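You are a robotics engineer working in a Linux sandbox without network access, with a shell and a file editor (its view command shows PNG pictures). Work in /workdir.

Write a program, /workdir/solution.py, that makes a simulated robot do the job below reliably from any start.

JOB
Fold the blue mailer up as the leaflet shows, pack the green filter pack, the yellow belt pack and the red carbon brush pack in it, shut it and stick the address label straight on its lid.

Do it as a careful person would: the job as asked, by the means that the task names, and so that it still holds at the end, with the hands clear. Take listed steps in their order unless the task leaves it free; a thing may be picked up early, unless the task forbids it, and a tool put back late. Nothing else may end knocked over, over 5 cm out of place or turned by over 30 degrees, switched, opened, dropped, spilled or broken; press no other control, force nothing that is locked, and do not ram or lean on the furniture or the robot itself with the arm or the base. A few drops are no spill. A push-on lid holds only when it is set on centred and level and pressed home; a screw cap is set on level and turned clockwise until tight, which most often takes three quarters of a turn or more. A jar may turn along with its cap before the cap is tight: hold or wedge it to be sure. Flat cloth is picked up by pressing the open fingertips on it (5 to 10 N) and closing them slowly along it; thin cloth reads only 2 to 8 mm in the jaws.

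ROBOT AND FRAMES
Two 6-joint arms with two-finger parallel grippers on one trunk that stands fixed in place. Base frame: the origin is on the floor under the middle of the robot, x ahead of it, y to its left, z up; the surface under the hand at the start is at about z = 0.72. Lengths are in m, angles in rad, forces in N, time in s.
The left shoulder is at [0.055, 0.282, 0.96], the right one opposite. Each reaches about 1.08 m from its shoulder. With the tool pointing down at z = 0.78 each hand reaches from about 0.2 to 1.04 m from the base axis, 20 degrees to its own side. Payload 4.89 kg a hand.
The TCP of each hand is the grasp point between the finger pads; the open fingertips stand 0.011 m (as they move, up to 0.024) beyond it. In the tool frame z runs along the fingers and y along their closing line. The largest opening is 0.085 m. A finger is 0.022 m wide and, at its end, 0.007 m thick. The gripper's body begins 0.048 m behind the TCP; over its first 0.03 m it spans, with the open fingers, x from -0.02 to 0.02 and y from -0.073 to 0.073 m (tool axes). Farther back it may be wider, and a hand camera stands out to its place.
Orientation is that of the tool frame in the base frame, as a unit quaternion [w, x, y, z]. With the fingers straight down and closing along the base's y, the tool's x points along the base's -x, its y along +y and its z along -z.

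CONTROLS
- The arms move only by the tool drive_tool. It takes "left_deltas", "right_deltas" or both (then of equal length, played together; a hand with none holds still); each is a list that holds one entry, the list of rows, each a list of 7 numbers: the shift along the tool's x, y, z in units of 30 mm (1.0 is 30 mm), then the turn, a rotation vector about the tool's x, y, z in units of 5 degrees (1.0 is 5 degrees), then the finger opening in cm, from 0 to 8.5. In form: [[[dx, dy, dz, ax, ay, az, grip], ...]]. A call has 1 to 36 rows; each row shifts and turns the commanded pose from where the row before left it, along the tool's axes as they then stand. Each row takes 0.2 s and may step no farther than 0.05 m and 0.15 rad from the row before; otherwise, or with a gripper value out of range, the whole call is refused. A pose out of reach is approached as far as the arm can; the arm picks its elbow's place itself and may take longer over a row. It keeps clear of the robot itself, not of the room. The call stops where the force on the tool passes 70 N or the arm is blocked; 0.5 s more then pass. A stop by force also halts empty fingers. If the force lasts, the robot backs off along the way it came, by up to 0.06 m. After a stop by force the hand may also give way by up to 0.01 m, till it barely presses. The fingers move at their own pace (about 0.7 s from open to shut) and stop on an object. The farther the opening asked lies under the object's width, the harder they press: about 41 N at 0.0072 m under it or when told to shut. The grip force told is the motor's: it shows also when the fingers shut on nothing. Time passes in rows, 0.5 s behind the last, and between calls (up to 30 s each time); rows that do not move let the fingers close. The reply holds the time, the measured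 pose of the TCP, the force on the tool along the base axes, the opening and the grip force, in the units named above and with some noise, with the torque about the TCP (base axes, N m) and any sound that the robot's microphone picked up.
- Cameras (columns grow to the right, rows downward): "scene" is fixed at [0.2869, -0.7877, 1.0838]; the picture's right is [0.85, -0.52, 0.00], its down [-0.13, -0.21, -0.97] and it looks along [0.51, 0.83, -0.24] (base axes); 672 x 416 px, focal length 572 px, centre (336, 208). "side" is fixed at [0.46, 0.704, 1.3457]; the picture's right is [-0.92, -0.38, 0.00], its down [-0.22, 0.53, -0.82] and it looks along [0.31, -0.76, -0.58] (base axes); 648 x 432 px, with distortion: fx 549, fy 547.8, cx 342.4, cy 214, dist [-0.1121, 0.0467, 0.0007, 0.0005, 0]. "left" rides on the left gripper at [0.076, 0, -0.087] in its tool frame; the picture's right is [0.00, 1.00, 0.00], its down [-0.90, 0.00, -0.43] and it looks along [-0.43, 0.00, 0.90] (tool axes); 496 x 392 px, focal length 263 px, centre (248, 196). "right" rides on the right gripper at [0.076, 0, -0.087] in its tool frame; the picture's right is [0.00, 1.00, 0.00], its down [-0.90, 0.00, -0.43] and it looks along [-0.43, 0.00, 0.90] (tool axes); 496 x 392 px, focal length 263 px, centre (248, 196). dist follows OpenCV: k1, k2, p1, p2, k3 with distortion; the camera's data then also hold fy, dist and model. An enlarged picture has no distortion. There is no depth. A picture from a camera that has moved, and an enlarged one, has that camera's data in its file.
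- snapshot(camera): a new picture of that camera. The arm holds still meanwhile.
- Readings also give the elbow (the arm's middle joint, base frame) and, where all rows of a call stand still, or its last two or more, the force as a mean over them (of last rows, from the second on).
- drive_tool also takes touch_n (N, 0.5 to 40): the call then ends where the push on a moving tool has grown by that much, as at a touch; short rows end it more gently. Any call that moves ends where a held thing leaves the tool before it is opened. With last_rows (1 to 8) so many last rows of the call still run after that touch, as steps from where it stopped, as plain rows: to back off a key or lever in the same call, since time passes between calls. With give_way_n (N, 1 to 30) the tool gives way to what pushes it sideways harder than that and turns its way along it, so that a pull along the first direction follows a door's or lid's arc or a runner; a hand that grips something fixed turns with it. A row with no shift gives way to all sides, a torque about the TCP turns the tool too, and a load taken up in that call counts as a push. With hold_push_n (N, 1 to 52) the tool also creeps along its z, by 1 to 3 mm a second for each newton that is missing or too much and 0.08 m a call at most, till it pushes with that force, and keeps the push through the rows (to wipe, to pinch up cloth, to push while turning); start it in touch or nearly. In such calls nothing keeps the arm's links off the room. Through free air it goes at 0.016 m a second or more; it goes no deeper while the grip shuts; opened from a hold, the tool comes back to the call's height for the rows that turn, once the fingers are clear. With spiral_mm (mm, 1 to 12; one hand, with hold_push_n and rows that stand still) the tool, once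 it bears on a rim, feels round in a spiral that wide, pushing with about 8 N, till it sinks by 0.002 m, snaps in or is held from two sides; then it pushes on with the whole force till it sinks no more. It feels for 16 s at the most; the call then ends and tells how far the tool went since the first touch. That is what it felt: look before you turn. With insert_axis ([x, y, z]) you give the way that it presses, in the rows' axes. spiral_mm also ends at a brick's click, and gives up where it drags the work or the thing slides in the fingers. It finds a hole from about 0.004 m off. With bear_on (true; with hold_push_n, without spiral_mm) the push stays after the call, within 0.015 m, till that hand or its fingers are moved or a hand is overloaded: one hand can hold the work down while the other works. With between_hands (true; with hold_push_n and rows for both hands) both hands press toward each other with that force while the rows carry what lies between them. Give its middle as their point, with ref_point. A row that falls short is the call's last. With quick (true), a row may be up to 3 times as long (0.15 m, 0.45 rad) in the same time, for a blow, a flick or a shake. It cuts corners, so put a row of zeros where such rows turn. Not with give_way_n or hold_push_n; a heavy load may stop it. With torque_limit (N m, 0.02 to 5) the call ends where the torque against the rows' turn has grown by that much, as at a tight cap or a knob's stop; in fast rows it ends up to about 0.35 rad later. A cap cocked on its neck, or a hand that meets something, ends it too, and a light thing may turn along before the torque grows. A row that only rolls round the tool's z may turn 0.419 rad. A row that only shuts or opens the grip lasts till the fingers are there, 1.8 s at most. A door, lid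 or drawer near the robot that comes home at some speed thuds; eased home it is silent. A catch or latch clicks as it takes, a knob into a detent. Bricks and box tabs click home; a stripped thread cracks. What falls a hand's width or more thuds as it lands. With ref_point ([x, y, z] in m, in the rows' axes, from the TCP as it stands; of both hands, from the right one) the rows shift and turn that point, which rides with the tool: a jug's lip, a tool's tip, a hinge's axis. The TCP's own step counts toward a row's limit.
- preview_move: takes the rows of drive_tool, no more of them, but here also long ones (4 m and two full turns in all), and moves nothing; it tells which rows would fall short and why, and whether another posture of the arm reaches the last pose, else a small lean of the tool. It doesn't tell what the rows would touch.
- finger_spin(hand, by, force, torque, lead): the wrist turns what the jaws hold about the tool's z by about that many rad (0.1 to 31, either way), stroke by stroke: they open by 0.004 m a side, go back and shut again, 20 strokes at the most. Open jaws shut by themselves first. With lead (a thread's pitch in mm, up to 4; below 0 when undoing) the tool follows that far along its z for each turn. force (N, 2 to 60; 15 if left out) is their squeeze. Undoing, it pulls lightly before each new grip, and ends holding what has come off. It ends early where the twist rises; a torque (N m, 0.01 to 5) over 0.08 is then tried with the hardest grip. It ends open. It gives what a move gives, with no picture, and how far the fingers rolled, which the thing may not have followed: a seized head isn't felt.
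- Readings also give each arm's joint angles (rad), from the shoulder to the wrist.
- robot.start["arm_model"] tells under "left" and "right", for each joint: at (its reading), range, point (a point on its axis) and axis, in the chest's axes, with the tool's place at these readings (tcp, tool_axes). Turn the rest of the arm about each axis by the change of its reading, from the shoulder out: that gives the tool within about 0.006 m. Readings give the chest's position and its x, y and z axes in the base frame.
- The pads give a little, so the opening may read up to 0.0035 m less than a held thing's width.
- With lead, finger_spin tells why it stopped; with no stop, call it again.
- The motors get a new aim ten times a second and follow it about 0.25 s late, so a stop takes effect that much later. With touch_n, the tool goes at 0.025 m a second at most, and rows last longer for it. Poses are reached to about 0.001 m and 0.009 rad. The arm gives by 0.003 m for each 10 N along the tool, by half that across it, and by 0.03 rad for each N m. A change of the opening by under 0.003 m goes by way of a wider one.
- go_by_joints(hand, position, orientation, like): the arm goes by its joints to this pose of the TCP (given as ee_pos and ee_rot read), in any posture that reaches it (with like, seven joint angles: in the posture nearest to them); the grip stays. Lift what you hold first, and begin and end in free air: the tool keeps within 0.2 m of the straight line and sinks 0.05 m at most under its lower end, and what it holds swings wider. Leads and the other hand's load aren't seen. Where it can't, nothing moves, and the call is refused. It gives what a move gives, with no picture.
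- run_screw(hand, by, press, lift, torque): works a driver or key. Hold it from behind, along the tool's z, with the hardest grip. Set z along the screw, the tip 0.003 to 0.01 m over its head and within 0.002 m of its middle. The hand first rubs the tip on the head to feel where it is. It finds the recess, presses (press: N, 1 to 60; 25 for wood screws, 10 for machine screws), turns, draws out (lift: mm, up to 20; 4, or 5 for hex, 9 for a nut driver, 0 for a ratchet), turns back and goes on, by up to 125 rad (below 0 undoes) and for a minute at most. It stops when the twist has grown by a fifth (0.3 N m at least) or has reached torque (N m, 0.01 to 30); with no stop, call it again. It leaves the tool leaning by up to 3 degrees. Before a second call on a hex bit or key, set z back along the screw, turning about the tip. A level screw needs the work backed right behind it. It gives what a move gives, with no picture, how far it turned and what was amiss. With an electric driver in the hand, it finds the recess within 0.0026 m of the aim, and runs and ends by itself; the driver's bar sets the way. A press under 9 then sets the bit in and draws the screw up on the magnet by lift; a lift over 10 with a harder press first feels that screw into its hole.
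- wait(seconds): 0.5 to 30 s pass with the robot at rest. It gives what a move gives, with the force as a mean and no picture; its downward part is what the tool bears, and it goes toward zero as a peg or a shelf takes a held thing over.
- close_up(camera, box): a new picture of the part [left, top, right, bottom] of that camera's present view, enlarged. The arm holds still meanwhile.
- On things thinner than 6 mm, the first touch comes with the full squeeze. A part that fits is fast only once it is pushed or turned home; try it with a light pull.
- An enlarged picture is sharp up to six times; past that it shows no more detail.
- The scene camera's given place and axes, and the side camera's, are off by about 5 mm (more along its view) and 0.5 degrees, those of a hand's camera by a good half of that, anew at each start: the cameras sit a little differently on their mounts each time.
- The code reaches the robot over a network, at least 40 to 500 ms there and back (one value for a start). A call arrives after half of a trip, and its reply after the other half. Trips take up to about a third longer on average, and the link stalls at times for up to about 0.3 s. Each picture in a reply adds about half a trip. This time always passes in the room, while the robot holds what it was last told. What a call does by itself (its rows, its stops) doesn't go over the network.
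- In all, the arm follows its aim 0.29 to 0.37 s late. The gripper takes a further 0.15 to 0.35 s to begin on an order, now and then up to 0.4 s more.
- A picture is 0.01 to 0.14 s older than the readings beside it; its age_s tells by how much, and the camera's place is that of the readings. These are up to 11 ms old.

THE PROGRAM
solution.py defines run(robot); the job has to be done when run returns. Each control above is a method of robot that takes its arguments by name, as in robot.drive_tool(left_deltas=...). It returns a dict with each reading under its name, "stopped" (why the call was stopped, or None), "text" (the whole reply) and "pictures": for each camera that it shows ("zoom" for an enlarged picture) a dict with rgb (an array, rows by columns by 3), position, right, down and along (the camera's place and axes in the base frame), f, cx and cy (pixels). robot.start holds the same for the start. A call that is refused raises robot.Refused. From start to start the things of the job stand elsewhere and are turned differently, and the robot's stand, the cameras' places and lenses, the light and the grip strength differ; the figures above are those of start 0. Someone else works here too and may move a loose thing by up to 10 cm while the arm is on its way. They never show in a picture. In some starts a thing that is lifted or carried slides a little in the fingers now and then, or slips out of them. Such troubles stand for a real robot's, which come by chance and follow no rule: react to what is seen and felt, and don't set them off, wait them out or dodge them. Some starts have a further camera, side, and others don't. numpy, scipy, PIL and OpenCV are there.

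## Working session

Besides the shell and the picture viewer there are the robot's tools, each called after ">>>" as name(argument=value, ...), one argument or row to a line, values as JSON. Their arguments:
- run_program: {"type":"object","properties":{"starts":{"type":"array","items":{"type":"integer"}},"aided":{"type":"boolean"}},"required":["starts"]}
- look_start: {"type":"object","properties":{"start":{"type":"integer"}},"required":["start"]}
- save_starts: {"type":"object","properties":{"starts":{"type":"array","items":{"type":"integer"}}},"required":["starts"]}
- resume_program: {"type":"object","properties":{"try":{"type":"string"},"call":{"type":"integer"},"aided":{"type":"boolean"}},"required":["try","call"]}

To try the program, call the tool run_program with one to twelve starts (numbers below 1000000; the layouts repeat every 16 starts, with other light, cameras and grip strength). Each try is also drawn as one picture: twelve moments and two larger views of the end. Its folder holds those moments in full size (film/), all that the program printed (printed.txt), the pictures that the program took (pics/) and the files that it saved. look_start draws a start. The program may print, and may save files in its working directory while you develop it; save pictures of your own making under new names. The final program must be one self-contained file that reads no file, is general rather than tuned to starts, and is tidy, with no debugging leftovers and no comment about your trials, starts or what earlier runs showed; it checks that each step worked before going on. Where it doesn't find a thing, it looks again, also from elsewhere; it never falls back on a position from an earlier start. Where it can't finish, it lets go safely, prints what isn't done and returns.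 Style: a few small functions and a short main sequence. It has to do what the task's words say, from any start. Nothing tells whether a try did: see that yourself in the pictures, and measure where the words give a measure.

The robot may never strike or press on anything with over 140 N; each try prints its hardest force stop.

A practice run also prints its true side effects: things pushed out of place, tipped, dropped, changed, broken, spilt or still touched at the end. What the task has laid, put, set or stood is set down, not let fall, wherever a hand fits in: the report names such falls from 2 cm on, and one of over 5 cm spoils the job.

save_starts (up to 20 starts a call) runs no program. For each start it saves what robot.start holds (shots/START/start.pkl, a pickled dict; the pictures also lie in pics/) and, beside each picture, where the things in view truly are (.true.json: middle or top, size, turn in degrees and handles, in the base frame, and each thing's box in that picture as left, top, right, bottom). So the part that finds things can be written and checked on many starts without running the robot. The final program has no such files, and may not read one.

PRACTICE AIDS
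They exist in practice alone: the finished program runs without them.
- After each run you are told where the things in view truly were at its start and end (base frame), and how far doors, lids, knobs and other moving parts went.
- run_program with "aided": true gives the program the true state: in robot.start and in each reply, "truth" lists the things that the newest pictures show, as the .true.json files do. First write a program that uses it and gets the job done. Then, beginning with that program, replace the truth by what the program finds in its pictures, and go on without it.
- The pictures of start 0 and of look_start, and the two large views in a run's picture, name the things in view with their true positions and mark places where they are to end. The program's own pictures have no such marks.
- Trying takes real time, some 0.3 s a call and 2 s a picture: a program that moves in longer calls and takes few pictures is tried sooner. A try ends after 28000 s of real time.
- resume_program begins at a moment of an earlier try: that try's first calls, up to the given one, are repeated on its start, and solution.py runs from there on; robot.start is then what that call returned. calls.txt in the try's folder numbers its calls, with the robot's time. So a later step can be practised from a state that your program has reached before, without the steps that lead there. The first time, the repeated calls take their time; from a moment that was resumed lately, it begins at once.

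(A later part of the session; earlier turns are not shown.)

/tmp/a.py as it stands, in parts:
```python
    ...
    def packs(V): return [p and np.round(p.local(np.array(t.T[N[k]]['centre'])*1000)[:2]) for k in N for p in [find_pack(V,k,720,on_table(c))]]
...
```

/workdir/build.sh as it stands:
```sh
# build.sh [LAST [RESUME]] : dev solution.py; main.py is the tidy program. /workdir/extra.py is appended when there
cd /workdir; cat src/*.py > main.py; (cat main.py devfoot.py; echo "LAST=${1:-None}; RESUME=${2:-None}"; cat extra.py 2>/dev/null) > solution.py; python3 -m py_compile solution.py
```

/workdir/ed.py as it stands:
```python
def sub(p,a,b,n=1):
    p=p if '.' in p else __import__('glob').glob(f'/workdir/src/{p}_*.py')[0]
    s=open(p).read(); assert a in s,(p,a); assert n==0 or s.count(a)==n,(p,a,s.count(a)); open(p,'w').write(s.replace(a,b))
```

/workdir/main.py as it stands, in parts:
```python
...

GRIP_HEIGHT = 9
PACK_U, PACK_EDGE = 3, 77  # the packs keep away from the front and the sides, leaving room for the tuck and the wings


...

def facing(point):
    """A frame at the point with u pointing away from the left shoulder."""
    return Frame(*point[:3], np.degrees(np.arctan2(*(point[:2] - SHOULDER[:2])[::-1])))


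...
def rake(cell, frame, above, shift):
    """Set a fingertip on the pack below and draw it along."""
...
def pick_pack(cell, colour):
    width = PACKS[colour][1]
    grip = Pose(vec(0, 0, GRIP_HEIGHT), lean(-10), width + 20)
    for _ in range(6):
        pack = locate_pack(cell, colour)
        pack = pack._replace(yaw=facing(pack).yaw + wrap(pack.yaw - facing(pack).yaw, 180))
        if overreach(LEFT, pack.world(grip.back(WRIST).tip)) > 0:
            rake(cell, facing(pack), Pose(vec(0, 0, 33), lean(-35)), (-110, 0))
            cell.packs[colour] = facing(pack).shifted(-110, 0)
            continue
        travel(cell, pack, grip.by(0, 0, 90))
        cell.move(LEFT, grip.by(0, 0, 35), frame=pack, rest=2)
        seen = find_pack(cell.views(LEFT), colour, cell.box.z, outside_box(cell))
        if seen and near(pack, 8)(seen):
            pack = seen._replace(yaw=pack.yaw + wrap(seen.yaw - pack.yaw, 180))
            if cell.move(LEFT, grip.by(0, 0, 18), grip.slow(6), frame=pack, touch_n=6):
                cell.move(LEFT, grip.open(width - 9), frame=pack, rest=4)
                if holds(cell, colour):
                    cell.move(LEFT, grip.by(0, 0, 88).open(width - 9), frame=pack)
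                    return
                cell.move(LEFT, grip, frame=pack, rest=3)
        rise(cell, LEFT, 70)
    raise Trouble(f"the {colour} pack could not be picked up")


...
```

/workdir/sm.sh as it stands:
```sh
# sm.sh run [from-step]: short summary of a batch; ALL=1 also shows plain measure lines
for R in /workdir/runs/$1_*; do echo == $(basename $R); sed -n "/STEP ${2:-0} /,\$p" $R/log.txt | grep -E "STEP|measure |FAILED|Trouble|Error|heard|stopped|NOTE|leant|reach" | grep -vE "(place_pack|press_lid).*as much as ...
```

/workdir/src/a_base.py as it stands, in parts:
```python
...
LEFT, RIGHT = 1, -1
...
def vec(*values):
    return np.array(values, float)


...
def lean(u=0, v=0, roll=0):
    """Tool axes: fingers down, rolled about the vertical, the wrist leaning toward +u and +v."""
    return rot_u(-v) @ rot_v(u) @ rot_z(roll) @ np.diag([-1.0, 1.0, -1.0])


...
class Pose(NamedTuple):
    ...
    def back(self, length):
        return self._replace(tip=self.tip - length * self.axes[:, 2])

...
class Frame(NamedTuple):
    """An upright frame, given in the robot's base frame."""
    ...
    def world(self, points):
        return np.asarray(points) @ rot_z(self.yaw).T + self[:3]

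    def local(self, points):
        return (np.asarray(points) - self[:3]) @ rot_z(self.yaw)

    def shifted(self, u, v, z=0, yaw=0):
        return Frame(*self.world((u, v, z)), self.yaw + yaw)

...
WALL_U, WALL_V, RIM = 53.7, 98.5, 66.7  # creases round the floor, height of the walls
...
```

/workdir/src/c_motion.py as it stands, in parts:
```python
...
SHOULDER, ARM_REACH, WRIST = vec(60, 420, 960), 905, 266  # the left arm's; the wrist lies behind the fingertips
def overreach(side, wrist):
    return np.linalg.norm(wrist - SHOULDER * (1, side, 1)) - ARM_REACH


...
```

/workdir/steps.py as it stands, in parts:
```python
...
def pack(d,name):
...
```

```bash
cd /workdir && python3 - <<'E'
from ed import sub
sub('g','''def facing(point):
    """A frame at the point with u pointing away from the left shoulder."""
    return Frame(*point[:3], np.degrees(np.arctan2(*(point[:2] - SHOULDER[:2])[::-1])))
''','''def facing(point, origin=SHOULDER):
    """A frame at the point with u pointing away from the origin."""
    return Frame(*point[:3], np.degrees(np.arctan2(*(point[:2] - origin[:2])[::-1])))


def behind_lid(cell, pack):
    """Whether the left wrist would come down on the upright lid when reaching for the pack."""
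    u, v, _ = facing(pack).local(cell.box.world((WALL_U, 142, 0)))
    return u < 0 and v > -35
''')
sub('g','''        if overreach(LEFT, pack.world(grip.back(WRIST).tip)) > 0:
            rake(cell, facing(pack), Pose(vec(0, 0, 33), lean(-35)), (-110, 0))
            cell.packs[colour] = facing(pack).shifted(-110, 0)
            continue
''','''        if overreach(LEFT, pack.world(grip.back(WRIST).tip)) > 0 or behind_lid(cell, pack):
            way = facing(pack, cell.box.world(BESIDE_LID))
            rake(cell, way, Pose(vec(0, 0, 33), lean(-35)), (-110, 0))
            cell.packs[colour] = way.shifted(-110, 0)
            continue
''')
sub('g','''GRIP_HEIGHT = 9
''','''GRIP_HEIGHT = 9
BESIDE_LID = (120, 330, 0)  # packs that are hard to reach are drawn toward here
''')
E
./build.sh
```

```text
(no output)
```

>>> run_program(
  starts=[130,117,118,121,119,120,122,125],
  aided=false,
)

```text
start 130: the program ran to its end; ended at 840 s after 357 calls; force stops 0; side effects: none; picture: runs/084_start130/film.png
truly, at the start (base frame, m): blue mailer middle [0.745, 0.058, 0.721], turned -127.0 degrees; green filter pack middle [0.79, 0.37, 0.729], turned 119.0 degrees; blue mailer inside top [0.748, 0.055, 0.723], turned -127.0 degrees; yellow belt pack middle [0.92, 0.256, 0.728], turned 121.0 degrees; red carbon brush pack middle [1.009, 0.125, 0.729], turned -59.0 degrees; address label middle [0.83, -0.299, 0.795], turned -95.0 degrees; blue mailer right inner wall middle [0.625, -0.101, 0.721], turned to 0.0 degrees (shut 90.0, open 0.0); blue mailer right wall top middle [0.646, -0.074, 0.721], turned to 0.0 degrees (shut 90.0, open 0.0); blue mailer right back ear middle [0.74, -0.087, 0.721], turned to 0.0 degrees (shut 90.0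, open 0.0); blue mailer right lid wing middle [0.813, -0.132, 0.721], turned to 0.0 degrees (shut 90.0, open 0.0); blue mailer right outer wall middle [0.667, -0.046, 0.721], turned to -0.0 degrees (shut 90.0, open 0.0); label feeder middle [0.878, -0.303, 0.757], turned -95.0 degrees; blue mailer left front ear middle [0.75, 0.202, 0.721], turned to -0.0 degrees (shut 90.0, open 0.0); blue mailer right front ear middle [0.607, 0.013, 0.721], turned to -0.0 degrees (shut 90.0, open 0.0); blue mailer front wall middle [0.677, 0.109, 0.721], turned to 0.0 degrees (shut 90.0, open 0.0); blue mailer back wall middle [0.813, 0.006, 0.721], turned to -0.0 degrees (shut 90.0, open 0.0)
truly, at the end (base frame, m): blue mailer middle [0.709, 0.06, 0.721], turned -99.0 degrees; green filter pack middle [0.705, 0.01, 0.732], turned 170.0 degrees; blue mailer inside top [0.713, 0.059, 0.723], turned -99.0 degrees; yellow belt pack middle [0.723, 0.115, 0.731], turned 173.0 degrees; red carbon brush pack middle [0.715, 0.065, 0.732], turned -8.0 degrees; address label middle [0.705, 0.043, 0.784], turned -98.0 degrees; blue mailer right wall top middle [0.695, -0.034, 0.785], turned to 90.3 degrees (shut 90.0, open 0.0); blue mailer left wall top middle [0.723, 0.154, 0.785], turned to 86.9 degrees (shut 90.0, open 0.0); blue mailer right front ear middle [0.665, -0.03, 0.752], turned to 89.5 degrees (shut 90.0, open 0.0); blue mailer right lid wing middle [0.698, -0.025, 0.759], turned to 92.7 degrees (shut 90.0, open 0.0); blue mailer right outer wall middle [0.694, -0.038, 0.753], turned to 89.6 degrees (shut 90.0, open 0.0); blue mailer left lid wing middle [0.723, 0.146, 0.759], turned to 89.7 degrees (shut 90.0, open 0.0); blue mailer left front ear middle [0.693, 0.158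, 0.752], turned to 89.5 degrees (shut 90.0, open 0.0); blue mailer left outer wall middle [0.724, 0.157, 0.753], turned to 89.6 degrees (shut 90.0, open 0.0); blue mailer right inner wall middle [0.696, -0.031, 0.754], turned to 89.0 degrees (shut 90.0, open 0.0); blue mailer left inner wall middle [0.723, 0.15, 0.754], turned to 92.4 degrees (shut 90.0, open 0.0)
truly, parts that move: blue mailer right inner wall turns from 90 (shut) to 0 (open) degrees: 0 at the start, 0 to 109.3 on the way, 89 at the end; blue mailer right wall top turns from 90 (shut) to 0 (open) degrees: 0 at the start, -0.4 to 91.7 on the way, 90.3 at the end; blue mailer right back ear turns from 90 (shut) to 0 (open) degrees: 0 at the start, -32.8 to 158.7 on the way, 89.5 at the end; blue mailer right lid wing turns from 90 (shut) to 0 (open) degrees: 0 at the start, 0 to 165.3 on the way, 92.7 at the end; blue mailer right outer wall turns from 90 (shut) to 0 (open) degrees: -0 at the start, -0 to 90.5 on the way, 89.6 at the end; blue mailer left front ear turns from 90 (shut) to 0 (open) degrees: -0 at the start, -55.5 to 164.3 on the way, 89.5 at the end; blue mailer right front ear turns from 90 (shut) to 0 (open) degrees: -0 at the start, -55.5 to 164.7 on the way, 89.5 at the end; blue mailer front wall turns from 90 (shut) to 0 (open) degrees: 0 at the start, 0 to 154.2 on the way, 89.1 at the end

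start 117: the program ran to its end; ended at 847 s after 351 calls; force stops 0; side effects: none; picture: runs/084_start117/film.png
truly, at the start (base frame, m): blue mailer middle [0.717, -0.102, 0.721], turned -90.0 degrees; green filter pack middle [0.909, 0.164, 0.729], turned 133.0 degrees; blue mailer inside top [0.721, -0.102, 0.723], turned -90.0 degrees; yellow belt pack middle [0.662, 0.253, 0.728], turned 48.0 degrees; red carbon brush pack middle [0.968, 0.061, 0.729], turned -178.0 degrees; address label middle [0.852, -0.356, 0.795], turned -53.0 degrees; blue mailer right front ear middle [0.634, -0.221, 0.721], turned to -0.0 degrees (shut 90.0, open 0.0); blue mailer right inner wall middle [0.718, -0.301, 0.721], turned to 0.0 degrees (shut 90.0, open 0.0); blue mailer right wall top middle [0.718, -0.267, 0.721], turned to 0.0 degrees (shut 90.0, open 0.0); blue mailer right outer wall middle [0.718, -0.232, 0.721], turned to -0.0 degrees (shut 90.0, open 0.0); blue mailer front wall middle [0.632, -0.102, 0.721], turned to 0.0 degrees (shut 90.0, open 0.0); blue mailer left inner wall middle [0.716, 0.097, 0.721], turned to 0.0 degrees (shut 90.0, open 0.0); blue mailer left wall top middle [0.716, 0.063, 0.721], turned to 0.0 degrees (shut 90.0, open 0.0); blue mailer right back ear middle [0.801, -0.22, 0.721], turned to 0.0 degrees (shut 90.0, open 0.0); blue mailer left outer wall middle [0.716, 0.028, 0.721], turned to -0.0 degrees (shut 90.0, open 0.0); blue mailer left front ear middle [0.633, 0.016, 0.721], turned to -0.0 degrees (shut 90.0, open 0.0)
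truly, at the end (base frame, m): blue mailer middle [0.654, -0.024, 0.721], turned -88.0 degrees; blue mailer inside top [0.658, -0.024, 0.723], turned -88.0 degrees; yellow belt pack middle [0.659, -0.082, 0.731], turned 2.0 degrees; address label middle [0.657, -0.042, 0.784], turned -88.0 degrees; blue mailer left wall top middle [0.651, 0.071, 0.785], turned to 90.1 degrees (shut 90.0, open 0.0); blue mailer right wall top middle [0.657, -0.12, 0.785], turned to 87.2 degrees (shut 90.0, open 0.0); blue mailer left front ear middle [0.62, 0.069, 0.752], turned to 89.5 degrees (shut 90.0, open 0.0); blue mailer left lid wing middle [0.652, 0.062, 0.759], turned to 91.7 degrees (shut 90.0, open 0.0); blue mailer left outer wall middle [0.65, 0.074, 0.753], turned to 89.6 degrees (shut 90.0, open 0.0); blue mailer right lid wing middle [0.658, -0.111, 0.759], turned to 91.2 degrees (shut 90.0, open 0.0); blue mailer right front ear middle [0.627, -0.121, 0.752], turned to 89.5 degrees (shut 90.0, open 0.0); blue mailer right outer wall middle [0.658, -0.123, 0.753], turned to 89.6 degrees (shut 90.0, open 0.0); blue mailer left inner wall middle [0.651, 0.067, 0.754], turned to 89.3 degrees (shut 90.0, open 0.0); blue mailer right inner wall middle [0.657, -0.116, 0.754], turned to 92.2 degrees (shut 90.0, open 0.0); blue mailer left back ear middle [0.68, 0.072, 0.751], turned to 89.5 degrees (shut 90.0, open 0.0); blue mailer right back ear middle [0.687, -0.118, 0.751], turned to 89.5 degrees (shut 90.0, open 0.0)
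truly, parts that move: blue mailer right front ear turns from 90 (shut) to 0 (open) degrees: -0 at the start, -50.3 to 167.4 on the way, 89.5 at the end; blue mailer right inner wall turns from 90 (shut) to 0 (open) degrees: 0 at the start, 0 to 109.7 on the way, 92.2 at the end; blue mailer right wall top turns from 90 (shut) to 0 (open) degrees: 0 at the start, -0.4 to 88.8 on the way, 87.2 at the end; blue mailer right outer wall turns from 90 (shut) to 0 (open) degrees: -0 at the start, -0 to 90.5 on the way, 89.6 at the end; blue mailer front wall turns from 90 (shut) to 0 (open) degrees: 0 at the start, 0 to 152.7 on the way, 89.1 at the end; blue mailer left inner wall turns from 90 (shut) to 0 (open) degrees: 0 at the start, 0 to 110 on the way, 89.3 at the end; blue mailer left wall top turns from 90 (shut) to 0 (open) degrees: 0 at the start, 0 to 94.2 on the way, 90.1 at the end; blue mailer right back ear turns from 90 (shut) to 0 (open) degrees: 0 at the start, -32.7 to 155.7 on the way, 89.5 at the end

start 118: the program ran to its end; ended at 871 s after 380 calls; force stops 0; side effects: none; picture: runs/084_start118/film.png
truly, at the start (base frame, m): blue mailer middle [0.751, 0.047, 0.721], turned -128.0 degrees; green filter pack middle [0.637, 0.298, 0.729], turned 144.0 degrees; blue mailer inside top [0.754, 0.045, 0.723], turned -128.0 degrees; yellow belt pack middle [0.864, 0.362, 0.728], turned -3.0 degrees; red carbon brush pack middle [0.935, 0.282, 0.729], turned 52.0 degrees; address label middle [0.854, -0.286, 0.795], turned -69.0 degrees; blue mailer right inner wall middle [0.628, -0.11, 0.721], turned to 0.0 degrees (shut 90.0, open 0.0); blue mailer right wall top middle [0.649, -0.083, 0.721], turned to 0.0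 degrees (shut 90.0, open 0.0); blue mailer right outer wall middle [0.671, -0.055, 0.721], turned to -0.0 degrees (shut 90.0, open 0.0); blue mailer right front ear middle [0.612, 0.005, 0.721], turned to -0.0 degrees (shut 90.0, open 0.0); blue mailer right back ear middle [0.744, -0.098, 0.721], turned to 0.0 degrees (shut 90.0, open 0.0); blue mailer left front ear middle [0.758, 0.192, 0.721], turned to -0.0 degrees (shut 90.0, open 0.0); blue mailer right lid wing middle [0.816, -0.143, 0.721], turned to 0.0 degrees (shut 90.0, open 0.0); blue mailer front wall middle [0.684, 0.099, 0.721], turned to 0.0 degrees (shut 90.0, open 0.0); blue mailer back wall middle [0.818, -0.005, 0.721], turned to -0.0 degrees (shut 90.0, open 0.0); blue mailer left wall top middle [0.853, 0.177, 0.721], turned to 0.0 degrees (shut 90.0, open 0.0)
truly, at the end (base frame, m): blue mailer middle [0.666, -0.013, 0.721], turned -97.0 degrees; green filter pack middle [0.662, -0.067, 0.732], turned 173.0 degrees; blue mailer inside top [0.67, -0.014, 0.723], turned -97.0 degrees; yellow belt pack middle [0.673, 0.041, 0.731], turned -5.0 degrees; red carbon brush pack middle [0.665, -0.01, 0.732], turned -7.0 degrees; address label middle [0.664, -0.032, 0.784], turned -97.0 degrees; blue mailer left wall top middle [0.677, 0.081, 0.785], turned to 89.5 degrees (shut 90.0, open 0.0); blue mailer right wall top middle [0.655, -0.108, 0.784], turned to 91.1 degrees (shut 90.0, open 0.0); blue mailer left lid wing middle [0.677, 0.073, 0.759], turned to 90.9 degrees (shut 90.0, open 0.0); blue mailer left front ear middle [0.646, 0.085, 0.752], turned to 89.5 degrees (shut 90.0, open 0.0); blue mailer left outer wall middle [0.677, 0.085, 0.753], turned to 89.6 degrees (shut 90.0, open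 0.0); blue mailer right front ear middle [0.625, -0.104, 0.752], turned to 89.5 degrees (shut 90.0, open 0.0); blue mailer right lid wing middle [0.657, -0.099, 0.759], turned to 92.8 degrees (shut 90.0, open 0.0); blue mailer right outer wall middle [0.655, -0.111, 0.753], turned to 89.6 degrees (shut 90.0, open 0.0); blue mailer left inner wall middle [0.676, 0.078, 0.754], turned to 89.8 degrees (shut 90.0, open 0.0); blue mailer right inner wall middle [0.655, -0.104, 0.753], turned to 88.3 degrees (shut 90.0, open 0.0)
truly, parts that move: blue mailer right inner wall turns from 90 (shut) to 0 (open) degrees: 0 at the start, 0 to 107.9 on the way, 88.3 at the end; blue mailer right wall top turns from 90 (shut) to 0 (open) degrees: 0 at the start, -0.3 to 92.8 on the way, 91.1 at the end; blue mailer right outer wall turns from 90 (shut) to 0 (open) degrees: -0 at the start, -0.1 to 90.4 on the way, 89.6 at the end; blue mailer right front ear turns from 90 (shut) to 0 (open) degrees: -0 at the start, -50.2 to 161.3 on the way, 89.5 at the end; blue mailer right back ear turns from 90 (shut) to 0 (open) degrees: 0 at the start, -32.8 to 157.5 on the way, 89.5 at the end; blue mailer left front ear turns from 90 (shut) to 0 (open) degrees: -0 at the start, -50.2 to 167.9 on the way, 89.5 at the end; blue mailer right lid wing turns from 90 (shut) to 0 (open) degrees: 0 at the start, 0 to 165.8 on the way, 92.8 at the end; blue mailer front wall turns from 90 (shut) to 0 (open) degrees: 0 at the start, 0 to 152.7 on the way, 89.1 at the end

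start 121: the program ran to its end; ended at 818 s after 345 calls; force stops 0; side effects: none; picture: runs/084_start121/film.png
truly, at the start (base frame, m): blue mailer middle [0.727, -0.053, 0.721], turned -99.0 degrees; green filter pack middle [0.745, 0.25, 0.729], turned 58.0 degrees; blue mailer inside top [0.731, -0.053, 0.723], turned -99.0 degrees; yellow belt pack middle [0.892, 0.246, 0.728], turned -66.0 degrees; red carbon brush pack middle [1.005, 0.091, 0.729], turned -131.0 degrees; address label middle [0.909, -0.394, 0.795], turned -77.0 degrees; blue mailer right front ear middle [0.626, -0.156, 0.721], turned to -0.0 degrees (shut 90.0, open 0.0); blue mailer right inner wall middle [0.696, -0.249, 0.721], turned to 0.0 degrees (shut 90.0, open 0.0); blue mailer right wall top middle [0.701, -0.216, 0.721], turned to 0.0 degrees (shut 90.0, open 0.0); blue mailer right outer wall middle [0.707, -0.181, 0.721], turned to -0.0 degrees (shut 90.0, open 0.0); blue mailer front wall middle [0.644, -0.039, 0.721], turned to -0.0 degrees (shut 90.0, open 0.0); blue mailer right back ear middle [0.791, -0.183, 0.721], turned to 0.0 degrees (shut 90.0, open 0.0); blue mailer left front ear middle [0.664, 0.078, 0.721], turned to -0.0 degrees (shut 90.0, open 0.0); blue mailer back wall middle [0.812, -0.066, 0.721], turned to -0.0 degrees (shut 90.0, open 0.0); blue mailer right lid wing middle [0.876, -0.188, 0.721], turned to 0.0 degrees (shut 90.0, open 0.0); blue mailer left inner wall middle [0.759, 0.144, 0.721], turned to 0.0 degrees (shut 90.0, open 0.0)
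truly, at the end (base frame, m): blue mailer middle [0.71, -0.071, 0.721], turned -93.0 degrees; green filter pack middle [0.71, -0.125, 0.732], turned -3.0 degrees; blue mailer inside top [0.714, -0.072, 0.723], turned -93.0 degrees; yellow belt pack middle [0.716, -0.017, 0.731], turned -2.0 degrees; red carbon brush pack middle [0.713, -0.067, 0.732], turned 177.0 degrees; address label middle [0.708, -0.09, 0.784], turned -93.0 degrees; blue mailer left wall top middle [0.715, 0.024, 0.785], turned to 87.0 degrees (shut 90.0, open 0.0); blue mailer right wall top middle [0.705, -0.166, 0.784], turned to 90.9 degrees (shut 90.0, open 0.0); blue mailer left lid wing middle [0.716, 0.015, 0.759], turned to 89.9 degrees (shut 90.0, open 0.0); blue mailer left front ear middle [0.685, 0.025, 0.752], turned to 89.5 degrees (shut 90.0, open 0.0); blue mailer left outer wall middle [0.715, 0.027, 0.753], turned to 89.6 degrees (shut 90.0, open 0.0); blue mailer right front ear middle [0.674, -0.165, 0.752], turned to 89.5 degrees (shut 90.0, open 0.0); blue mailer right lid wing middle [0.706, -0.157, 0.759], turned to 92.5 degrees (shut 90.0, open 0.0); blue mailer right outer wall middle [0.705, -0.17, 0.753], turned to 89.6 degrees (shut 90.0, open 0.0); blue mailer left inner wall middle [0.715, 0.02, 0.754], turned to 92.3 degrees (shut 90.0, open 0.0); blue mailer right inner wall middle [0.705, -0.163, 0.753], turned to 88.5 degrees (shut 90.0, open 0.0)
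truly, parts that move: blue mailer right front ear turns from 90 (shut) to 0 (open) degrees: -0 at the start, -45.8 to 168.5 on the way, 89.5 at the end; blue mailer right inner wall turns from 90 (shut) to 0 (open) degrees: 0 at the start, 0 to 109.3 on the way, 88.5 at the end; blue mailer right wall top turns from 90 (shut) to 0 (open) degrees: 0 at the start, -0.3 to 92.6 on the way, 90.9 at the end; blue mailer right outer wall turns from 90 (shut) to 0 (open) degrees: -0 at the start, -0 to 90.5 on the way, 89.6 at the end; blue mailer front wall turns from 90 (shut) to 0 (open) degrees: -0 at the start, -0 to 151.5 on the way, 89.1 at the end; blue mailer right back ear turns from 90 (shut) to 0 (open) degrees: 0 at the start, -33 to 156.6 on the way, 89.5 at the end; blue mailer left front ear turns from 90 (shut) to 0 (open) degrees: -0 at the start, -45.8 to 162.9 on the way, 89.5 at the end; blue mailer back wall turns from 90 (shut) to 0 (open) degrees: -0 at the start, -0 to 149.5 on the way, 91.1 at the end

start 119: the program ran to its end; ended at 146 s after 78 calls; force stops 0; side effects: none; picture: runs/084_start119/film.png
truly, at the start (base frame, m): blue mailer middle [0.695, 0.059, 0.721], turned -80.0 degrees; green filter pack middle [0.721, 0.403, 0.729], turned 17.0 degrees; blue mailer inside top [0.699, 0.06, 0.723], turned -80.0 degrees; yellow belt pack middle [0.847, 0.412, 0.728], turned 10.0 degrees; red carbon brush pack middle [0.782, 0.307, 0.729], turned 155.0 degrees; address label middle [0.69, -0.246, 0.795], turned -77.0 degrees; blue mailer left inner wall middle [0.661, 0.255, 0.721], turned to 0.0 degrees (shut 90.0, open 0.0); blue mailer left wall top middle [0.667, 0.222, 0.721], turned to 0.0 degrees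 (shut 90.0, open 0.0); blue mailer right front ear middle [0.633, -0.072, 0.721], turned to -0.0 degrees (shut 90.0, open 0.0); blue mailer left outer wall middle [0.673, 0.187, 0.721], turned to -0.0 degrees (shut 90.0, open 0.0); blue mailer front wall middle [0.612, 0.045, 0.721], turned to 0.0 degrees (shut 90.0, open 0.0); blue mailer left back ear middle [0.757, 0.19, 0.721], turned to 0.0 degrees (shut 90.0, open 0.0); blue mailer right outer wall middle [0.717, -0.069, 0.721], turned to -0.0 degrees (shut 90.0, open 0.0); blue mailer right wall top middle [0.723, -0.103, 0.721], turned to 0.0 degrees (shut 90.0, open 0.0); label feeder middle [0.737, -0.235, 0.757], turned -77.0 degrees; blue mailer right inner wall middle [0.729, -0.137, 0.721], turned to 0.0 degrees (shut 90.0, open 0.0)
truly, at the end (base frame, m): blue mailer middle [0.596, 0.125, 0.721], turned -90.0 degrees; green filter pack middle [0.721, 0.403, 0.729], turned 17.0 degrees; blue mailer inside top [0.6, 0.125, 0.723], turned -90.0 degrees; yellow belt pack middle [0.847, 0.412, 0.728], turned 10.0 degrees; red carbon brush pack middle [0.782, 0.307, 0.729], turned 155.0 degrees; address label middle [0.69, -0.246, 0.795], turned -77.0 degrees; blue mailer left inner wall middle [0.595, 0.324, 0.722], turned to -0.0 degrees (shut 90.0, open 0.0); blue mailer right inner wall middle [0.597, -0.074, 0.722], turned to -0.0 degrees (shut 90.0, open 0.0); blue mailer left wall top middle [0.595, 0.29, 0.722], turned to 0.6 degrees (shut 90.0, open 0.0); blue mailer right wall top middle [0.597, -0.04, 0.722], turned to 0.9 degrees (shut 90.0, open 0.0); blue mailer left outer wall middle [0.595, 0.255, 0.722], turned to 0.3 degrees (shut 90.0, open 0.0); blue mailer right outer wall middle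 [0.597, -0.005, 0.722], turned to 0.0 degrees (shut 90.0, open 0.0); blue mailer left front ear middle [0.512, 0.243, 0.722], turned to 0.1 degrees (shut 90.0, open 0.0); blue mailer right front ear middle [0.513, 0.006, 0.722], turned to 0.1 degrees (shut 90.0, open 0.0); blue mailer left back ear middle [0.679, 0.244, 0.722], turned to 0.1 degrees (shut 90.0, open 0.0); blue mailer right back ear middle [0.681, 0.007, 0.722], turned to 0.1 degrees (shut 90.0, open 0.0)
truly, parts that move: blue mailer left inner wall turns from 90 (shut) to 0 (open) degrees: 0 at the start, 0 to 0 on the way, -0 at the end; blue mailer left wall top turns from 90 (shut) to 0 (open) degrees: 0 at the start, 0 to 0.7 on the way, 0.6 at the end; blue mailer right front ear turns from 90 (shut) to 0 (open) degrees: -0 at the start, -0 to 0.1 on the way, 0.1 at the end; blue mailer left outer wall turns from 90 (shut) to 0 (open) degrees: -0 at the start, -0.1 to 0.3 on the way, 0.3 at the end; blue mailer front wall turns from 90 (shut) to 0 (open) degrees: 0 at the start, 0 to 0.1 on the way, 0.1 at the end; blue mailer left back ear turns from 90 (shut) to 0 (open) degrees: 0 at the start, 0 to 0.1 on the way, 0.1 at the end; blue mailer right outer wall turns from 90 (shut) to 0 (open) degrees: -0 at the start, -0 to -0 on the way, 0 at the end; blue mailer right wall top turns from 90 (shut) to 0 (open) degrees: 0 at the start, 0 to 1.1 on the way, 0.9 at the end
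failed at 2 fold the front wall

start 120: the program ran to its end; ended at 397 s after 219 calls; force stops 0; side effects: none; picture: runs/084_start120/film.png
truly, at the start (base frame, m): blue mailer middle [0.763, 0.055, 0.721], turned -96.0 degrees; green filter pack middle [0.76, 0.425, 0.729], turned -19.0 degrees; blue mailer inside top [0.767, 0.055, 0.723], turned -96.0 degrees; yellow belt pack middle [1.048, 0.378, 0.728], turned -108.0 degrees; red carbon brush pack middle [0.964, 0.283, 0.729], turned 45.0 degrees; address label middle [1.009, -0.247, 0.795], turned -79.0 degrees; blue mailer right front ear middle [0.668, -0.054, 0.721], turned to -0.0 degrees (shut 90.0, open 0.0); blue mailer right wall top middle [0.747, -0.109, 0.721], turned to 0.0 degrees (shut 90.0, open 0.0); blue mailer right inner wall middle [0.743, -0.143, 0.721], turned to 0.0 degrees (shut 90.0, open 0.0); blue mailer right outer wall middle [0.75, -0.074, 0.721], turned to -0.0 degrees (shut 90.0, open 0.0); blue mailer front wall middle [0.679, 0.064, 0.721], turned to -0.0 degrees (shut 90.0, open 0.0); blue mailer right back ear middle [0.834, -0.071, 0.721], turned to 0.0 degrees (shut 90.0, open 0.0); blue mailer left front ear middle [0.692, 0.182, 0.721], turned to -0.0 degrees (shut 90.0, open 0.0); blue mailer back wall middle [0.848, 0.047, 0.721], turned to -0.0 degrees (shut 90.0, open 0.0); blue mailer left inner wall middle [0.784, 0.253, 0.721], turned to 0.0 degrees (shut 90.0, open 0.0); blue mailer left outer wall middle [0.777, 0.185, 0.721], turned to -0.0 degrees (shut 90.0, open 0.0)
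truly, at the end (base frame, m): blue mailer middle [0.755, 0.015, 0.722], turned -99.0 degrees; green filter pack middle [0.76, 0.425, 0.729], turned -19.0 degrees; blue mailer inside top [0.759, 0.014, 0.723], turned -99.0 degrees; yellow belt pack middle [1.048, 0.378, 0.728], turned -108.0 degrees; red carbon brush pack middle [0.964, 0.283, 0.729], turned 45.0 degrees; address label middle [1.009, -0.247, 0.795], turned -79.0 degrees; blue mailer left front ear middle [0.709, 0.139, 0.751], turned to -26.1 degrees (shut 90.0, open 0.0); blue mailer right front ear middle [0.674, -0.09, 0.751], turned to -26.0 degrees (shut 90.0, open 0.0); blue mailer left inner wall middle [0.785, 0.212, 0.722], turned to -0.0 degrees (shut 90.0, open 0.0); blue mailer left wall top middle [0.78, 0.178, 0.722], turned to 0.1 degrees (shut 90.0, open 0.0); blue mailer right inner wall middle [0.725, -0.182, 0.722], turned to 0.3 degrees (shut 90.0, open 0.0); blue mailer right wall top middle [0.731, -0.148, 0.722], turned to -0.3 degrees (shut 90.0, open 0.0); blue mailer left lid wing middle [0.911, 0.103, 0.797], turned to 0.2 degrees (shut 90.0, open 0.0); blue mailer left outer wall middle [0.775, 0.143, 0.722], turned to 0.0 degrees (shut 90.0, open 0.0); blue mailer right lid wing middle [0.877, -0.115, 0.797], turned to 1.0 degrees (shut 90.0, open 0.0); blue mailer right outer wall middle [0.736, -0.114, 0.722], turned to 0.0 degrees (shut 90.0, open 0.0)
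truly, parts that move: blue mailer right front ear turns from 90 (shut) to 0 (open) degrees: -0 at the start, -57.3 to 0.1 on the way, -26 at the end; blue mailer right wall top turns from 90 (shut) to 0 (open) degrees: 0 at the start, -0.3 to 3.2 on the way, -0.3 at the end; blue mailer right inner wall turns from 90 (shut) to 0 (open) degrees: 0 at the start, 0 to 2.7 on the way, 0.3 at the end; blue mailer right outer wall turns from 90 (shut) to 0 (open) degrees: -0 at the start, -0.1 to 6.6 on the way, 0 at the end; blue mailer front wall turns from 90 (shut) to 0 (open) degrees: -0 at the start, -0 to 154.8 on the way, 88.3 at the end; blue mailer right back ear turns from 90 (shut) to 0 (open) degrees: 0 at the start, 0 to 0.8 on the way, 0.5 at the end; blue mailer left front ear turns from 90 (shut) to 0 (open) degrees: -0 at the start, -57.3 to -0 on the way, -26.1 at the end; blue mailer back wall turns from 90 (shut) to 0 (open) degrees: -0 at the start, -0.4 to 90.1 on the way, 54.6 at the end
failed at 4 fold the back wall

start 122: the program ran to its end; ended at 814 s after 366 calls; force stops 0; side effects: none; picture: runs/084_start122/film.png
truly, at the start (base frame, m): blue mailer middle [0.719, 0.02, 0.721], turned -109.0 degrees; green filter pack middle [0.855, 0.32, 0.729], turned 134.0 degrees; blue mailer inside top [0.723, 0.019, 0.723], turned -109.0 degrees; yellow belt pack middle [0.98, 0.279, 0.728], turned 146.0 degrees; red carbon brush pack middle [0.911, 0.192, 0.729], turned 151.0 degrees; address label middle [1.002, -0.314, 0.795], turned -104.0 degrees; blue mailer right inner wall middle [0.654, -0.168, 0.721], turned to 0.0 degrees (shut 90.0, open 0.0); blue mailer right wall top middle [0.665, -0.135,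 0.721], turned to 0.0 degrees (shut 90.0, open 0.0); blue mailer right outer wall middle [0.676, -0.102, 0.721], turned to -0.0 degrees (shut 90.0, open 0.0); blue mailer right front ear middle [0.601, -0.064, 0.721], turned to -0.0 degrees (shut 90.0, open 0.0); blue mailer right back ear middle [0.759, -0.119, 0.721], turned to 0.0 degrees (shut 90.0, open 0.0); blue mailer left inner wall middle [0.785, 0.208, 0.721], turned to 0.0 degrees (shut 90.0, open 0.0); blue mailer left front ear middle [0.68, 0.16, 0.721], turned to -0.0 degrees (shut 90.0, open 0.0); blue mailer right lid wing middle [0.842, -0.139, 0.721], turned to 0.0 degrees (shut 90.0, open 0.0); blue mailer front wall middle [0.639, 0.048, 0.721], turned to -0.0 degrees (shut 90.0, open 0.0); blue mailer left wall top middle [0.774, 0.176, 0.721], turned to 0.0 degrees (shut 90.0, open 0.0)
truly, at the end (base frame, m): blue mailer middle [0.708, -0.017, 0.721], turned -92.0 degrees; green filter pack middle [0.71, -0.068, 0.732], turned 178.0 degrees; blue mailer inside top [0.712, -0.017, 0.723], turned -92.0 degrees; yellow belt pack middle [0.714, -0.008, 0.731], turned 178.0 degrees; red carbon brush pack middle [0.712, 0.039, 0.732], turned 179.0 degrees; address label middle [0.707, -0.035, 0.784], turned -92.0 degrees; blue mailer left wall top middle [0.711, 0.078, 0.785], turned to 85.5 degrees (shut 90.0, open 0.0); blue mailer right wall top middle [0.705, -0.112, 0.785], turned to 89.1 degrees (shut 90.0, open 0.0); blue mailer left lid wing middle [0.712, 0.07, 0.759], turned to 89.4 degrees (shut 90.0, open 0.0); blue mailer left front ear middle [0.68, 0.079, 0.752], turned to 89.5 degrees (shut 90.0, open 0.0); blue mailer right front ear middle [0.674, -0.111, 0.752], turned to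 89.5 degrees (shut 90.0, open 0.0); blue mailer right lid wing middle [0.706, -0.104, 0.759], turned to 89.8 degrees (shut 90.0, open 0.0); blue mailer left outer wall middle [0.711, 0.082, 0.753], turned to 89.6 degrees (shut 90.0, open 0.0); blue mailer right outer wall middle [0.705, -0.115, 0.753], turned to 89.6 degrees (shut 90.0, open 0.0); blue mailer left inner wall middle [0.71, 0.075, 0.754], turned to 93.8 degrees (shut 90.0, open 0.0); blue mailer right inner wall middle [0.705, -0.108, 0.754], turned to 90.2 degrees (shut 90.0, open 0.0)
truly, parts that move: blue mailer right inner wall turns from 90 (shut) to 0 (open) degrees: 0 at the start, 0 to 109.7 on the way, 90.2 at the end; blue mailer right wall top turns from 90 (shut) to 0 (open) degrees: 0 at the start, -0.3 to 90.6 on the way, 89.1 at the end; blue mailer right outer wall turns from 90 (shut) to 0 (open) degrees: -0 at the start, -0.1 to 90.4 on the way, 89.6 at the end; blue mailer right front ear turns from 90 (shut) to 0 (open) degrees: -0 at the start, -35.2 to 164.5 on the way, 89.5 at the end; blue mailer right back ear turns from 90 (shut) to 0 (open) degrees: 0 at the start, -32.8 to 157.3 on the way, 89.5 at the end; blue mailer left inner wall turns from 90 (shut) to 0 (open) degrees: 0 at the start, 0 to 110.4 on the way, 93.8 at the end; blue mailer left front ear turns from 90 (shut) to 0 (open) degrees: -0 at the start, -35.2 to 166.2 on the way, 89.5 at the end; blue mailer right lid wing turns from 90 (shut) to 0 (open) degrees: 0 at the start, 0 to 160.5 on the way, 89.8 at the end

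start 125: the program ran to its end; ended at 582 s after 208 calls; force stops 0; side effects: none; picture: runs/084_start125/film.png
truly, at the start (base frame, m): blue mailer middle [0.757, -0.003, 0.721], turned -101.0 degrees; green filter pack middle [0.711, 0.273, 0.729], turned 153.0 degrees; blue mailer inside top [0.761, -0.004, 0.723], turned -101.0 degrees; yellow belt pack middle [0.933, 0.309, 0.728], turned 33.0 degrees; red carbon brush pack middle [0.749, 0.366, 0.729], turned -96.0 degrees; address label middle [0.897, -0.288, 0.795], turned -98.0 degrees; blue mailer right front ear middle [0.652, -0.103, 0.721], turned to -0.0 degrees (shut 90.0, open 0.0); blue mailer right inner wall middle [0.719, -0.198, 0.721], turned to 0.0 degrees (shut 90.0, open 0.0); blue mailer right wall top middle [0.725, -0.165, 0.721], turned to 0.0 degrees (shut 90.0, open 0.0); blue mailer right outer wall middle [0.732, -0.131, 0.721], turned to -0.0 degrees (shut 90.0, open 0.0); blue mailer front wall middle [0.673, 0.013, 0.721], turned to 0.0 degrees (shut 90.0, open 0.0); blue mailer left front ear middle [0.697, 0.129, 0.721], turned to -0.0 degrees (shut 90.0, open 0.0); blue mailer right back ear middle [0.816, -0.135, 0.721], turned to 0.0 degrees (shut 90.0, open 0.0); blue mailer left inner wall middle [0.795, 0.192, 0.721], turned to 0.0 degrees (shut 90.0, open 0.0); blue mailer left wall top middle [0.788, 0.159, 0.721], turned to 0.0 degrees (shut 90.0, open 0.0); blue mailer left outer wall middle [0.781, 0.125, 0.721], turned to -0.0 degrees (shut 90.0, open 0.0)
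truly, at the end (base frame, m): blue mailer middle [0.696, -0.049, 0.721], turned -93.0 degrees; green filter pack middle [0.711, 0.273, 0.729], turned 153.0 degrees; blue mailer inside top [0.7, -0.049, 0.723], turned -93.0 degrees; yellow belt pack middle [0.933, 0.309, 0.728], turned 33.0 degrees; red carbon brush pack middle [0.749, 0.366, 0.729], turned -96.0 degrees; address label middle [0.897, -0.288, 0.795], turned -98.0 degrees; blue mailer right lid wing middle [0.758, -0.163, 0.836], turned to 0.8 degrees (shut 90.0, open 0.0); blue mailer left lid wing middle [0.769, 0.057, 0.836], turned to 0.0 degrees (shut 90.0, open 0.0); blue mailer right wall top middle [0.691, -0.144, 0.786], turned to 69.5 degrees (shut 90.0, open 0.0); blue mailer tuck flap middle [0.773, -0.053, 0.915], turned to 0.6 degrees (shut 90.0, open 0.0); blue mailer right front ear middle [0.661, -0.143, 0.752], turned to 89.5 degrees (shut 90.0, open 0.0); blue mailer right outer wall middle [0.691, -0.147, 0.753], turned to 89.8 degrees (shut 90.0, open 0.0); blue mailer right inner wall middle [0.691, -0.14, 0.756], turned to 108.8 degrees (shut 90.0, open 0.0); blue mailer left front ear middle [0.671, 0.047, 0.752], turned to 90.9 degrees (shut 90.0, open 0.0); blue mailer right back ear middle [0.725, -0.146, 0.754], turned to 89.5 degrees (shut 90.0, open 0.0); blue mailer left back ear middle [0.735, 0.044, 0.754], turned to 89.6 degrees (shut 90.0, open 0.0)
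truly, parts that move: blue mailer right front ear turns from 90 (shut) to 0 (open) degrees: -0 at the start, -43.5 to 164.2 on the way, 89.5 at the end; blue mailer right inner wall turns from 90 (shut) to 0 (open) degrees: 0 at the start, 0 to 111.3 on the way, 108.8 at the end; blue mailer right wall top turns from 90 (shut) to 0 (open) degrees: 0 at the start, -0.4 to 80.4 on the way, 69.5 at the end; blue mailer right outer wall turns from 90 (shut) to 0 (open) degrees: -0 at the start, -0.1 to 90.9 on the way, 89.8 at the end; blue mailer front wall turns from 90 (shut) to 0 (open) degrees: 0 at the start, 0 to 151 on the way, 90.1 at the end; blue mailer left front ear turns from 90 (shut) to 0 (open) degrees: -0 at the start, -43.5 to 161.3 on the way, 90.9 at the end; blue mailer right back ear turns from 90 (shut) to 0 (open) degrees: 0 at the start, -30.4 to 160.2 on the way, 89.5 at the end; blue mailer left inner wall turns from 90 (shut) to 0 (open) degrees: 0 at the start, 0 to 0 on the way, -0 at the end
failed at 7 lock the right wall
```

```bash
cd /workdir; W=230 ./sm.sh 084 | grep -v "as much as" | cut -c1-230
```

```text
== 084_start117
S1  0.94 moved [ 13.9 -15. ] 0.0 
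S1  0.94 moved [ 7.2 -6.2] 0.1 
STEP 17 press the label down (call 340)
== 084_start118
S1  0.93 moved [26.4 13.9] -11.2 
S1  0.95 moved [18.1 4.1] -7.3 
S12  0.80 moved [14. -0.4] 0.4 F=79 B=92 T=76 L=-13
S13  0.83 moved [-10.7 -0.7] -1.3 F=81 B=91 T=75 L=39
S13  NOTE Trouble: the lid crease stands at 39 degrees
S13  0.91 moved [1.2 0.1] 0.2 F=90 B=92 T=75 L=38
STEP 17 press the label down (call 369)
== 084_start119
S1  0.93 moved [19.8 -9.3] 3.8 
S1  0.92 moved [ 9.6 -2.3] 2.4 
S2 #45 t=74 attempt>fold_front:789 L[64.7 25.1 9.3] F[-3.4 -0.8 27.7] g66.9 R[-147.1 -48. -11.8] F[-0.2 -0.2 0.4] g0.0 right OOR: row 16 (row 16: the arm would meet the robot's body
S2  NOTE Trouble: out of reach, approached as far as the arm can: row 16 (row 16: the arm would meet the robot's body; short by 0.014 m and 0.0 rad)
S2  0.95 moved [0.2 0.7] -0.0 F=2 LFE=-1 RFE=-1
S2  NOTE Trouble: out of reach, approached as far as the arm can: row 9 (row 9: the arm would meet the robot's body; short by 0.014 m and 0.0 rad)
S2  0.93 moved [-0.1 0.9] -0.0 F=2 LFE=-1 RFE=-1
S2  NOTE Trouble: out of reach, approached as far as the arm can: row 9 (row 9: the arm would meet the robot's body; short by 0.012 m and 0.0 rad)
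S2  0.94 moved [-0. 1.4] -0.0 F=2 LFE=-1 RFE=-2
S2 FAILED Traceback (most recent call last):
STEP 2 fold the front wall (call 43)
== 084_start120
S1  0.93 moved [5.8 8.5] -1.3 
S3  NOTE Trouble: the back crease stands at 0 degrees
S3  0.84 moved [0.2 0.2] -0.0 F=90 B=-0
S3  NOTE Trouble: the back crease stands at -0 degrees
S3  0.81 moved [0.1 0. ] -0.0 F=90 B=-0
S4 #120 t=256 attempt>fold_back:823 L[224.2 146. 70.7] F[-0.4 -0.3 -0.5] g0.1 R[ 1.9 -215.3 3.2] F[-4. -1.6 23.3] g67.7 left OOR: row 9 (row 9: joint 3 at its end (1 is at the should
S4  NOTE Trouble: a move was stopped again and again
S4 #132 t=270 attempt>let_go:1381 L[169.7 67.7 157.8] F[ 1.3 0.9 -0.3] g30.1 R[ 2. -215.2 3.2] F[-3.3 -2.2 23. ] g67.7 left OOR: row 7 (row 7: joint 3 at its end (1 is at the should
S4  0.78 moved [-0.3 0.3] -0.0 F=89 B=41 LBE=-2 RBE=-6
S4 #153 t=306 attempt>fold_back:823 L[225.4 147.5 68.2] F[0.5 1.3 0.4] g0.1 R[ 2.9 -215.3 2.9] F[-5.1 -3.1 27. ] g67.7 left OOR: row 9 (row 9: joint 3 at its end (1 is at the should
S4  NOTE Trouble: a move was stopped again and again
S4 #165 t=320 attempt>let_go:1381 L[153.8 69.2 167.6] F[-0.8 0.7 -0.3] g30.2 R[ 3. -215.2 2.9] F[-4.6 -2.8 26.6] g67.7 left OOR: row 7 (row 7: joint 3 at its end (1 is at the should
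S4  0.78 moved [-0.1 0. ] 0.1 F=89 B=41 LBE=-4 RBE=-5
S4 #186 t=356 attempt>fold_back:823 L[226.6 146.9 65.3] F[-0.4 -0.4 0.2] g0.1 R[ 0. -214.3 2.9] F[-5.2 -2.1 23.8] g67.6 left OOR: row 9 (row 9: joint 3 at its end (1 is at the should
S4  NOTE Trouble: a move was stopped again and again
S4 #198 t=370 attempt>let_go:1381 L[165.1 67.2 155.9] F[ 0.7 1. -0.6] g30.0 R[ 0.2 -214.2 2.9] F[-5. -2.3 24.6] g67.6 left OOR: row 7 (row 7: joint 3 at its end (1 is at the should
S4  0.78 moved [0.5 0.3] 0.0 F=89 B=41 LBE=-3 RBE=-5
S4 FAILED Traceback (most recent call last):
STEP 4 fold the back wall (call 118)
== 084_start121
S1  0.95 moved [12.4 3.2] -4.0 
S1  0.94 moved [9.5 0.8] -3.1 
STEP 17 press the label down (call 334)
== 084_start122
S1  0.93 moved [8.9 6.6] -5.4 
S1  0.92 moved [7.3 2.4] -3.0 
STEP 17 press the label down (call 355)
== 084_start125
S1  0.94 moved [17.7 9.7] -4.4 
S1  0.94 moved [10.6 3.8] -2.9 
S7  NOTE Trouble: the side wall's tabs have not clicked home
S7  0.89 moved [-1.2 0.2] -0.2 F=90 B=83 RO=89 RT=90 RI=90
S7  NOTE Trouble: the side wall does not fold flat
S7  0.84 moved [ 0.9 -0.1] -0.1 F=88 B=85 RO=51 RT=84 RI=25
S7  NOTE Trouble: the side wall's tabs have not clicked home
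S7  0.90 moved [-0.5 0.1] 0.0 F=90 B=83 RO=90 RT=90 RI=90
S7 FAILED Traceback (most recent call last):
STEP 7 lock the right wall (call 123)
== 084_start130
S1  0.93 moved [22. 1.1] -10.9 
S1  0.94 moved [18. -0.8] -7.8 
STEP 17 press the label down (call 346)
```

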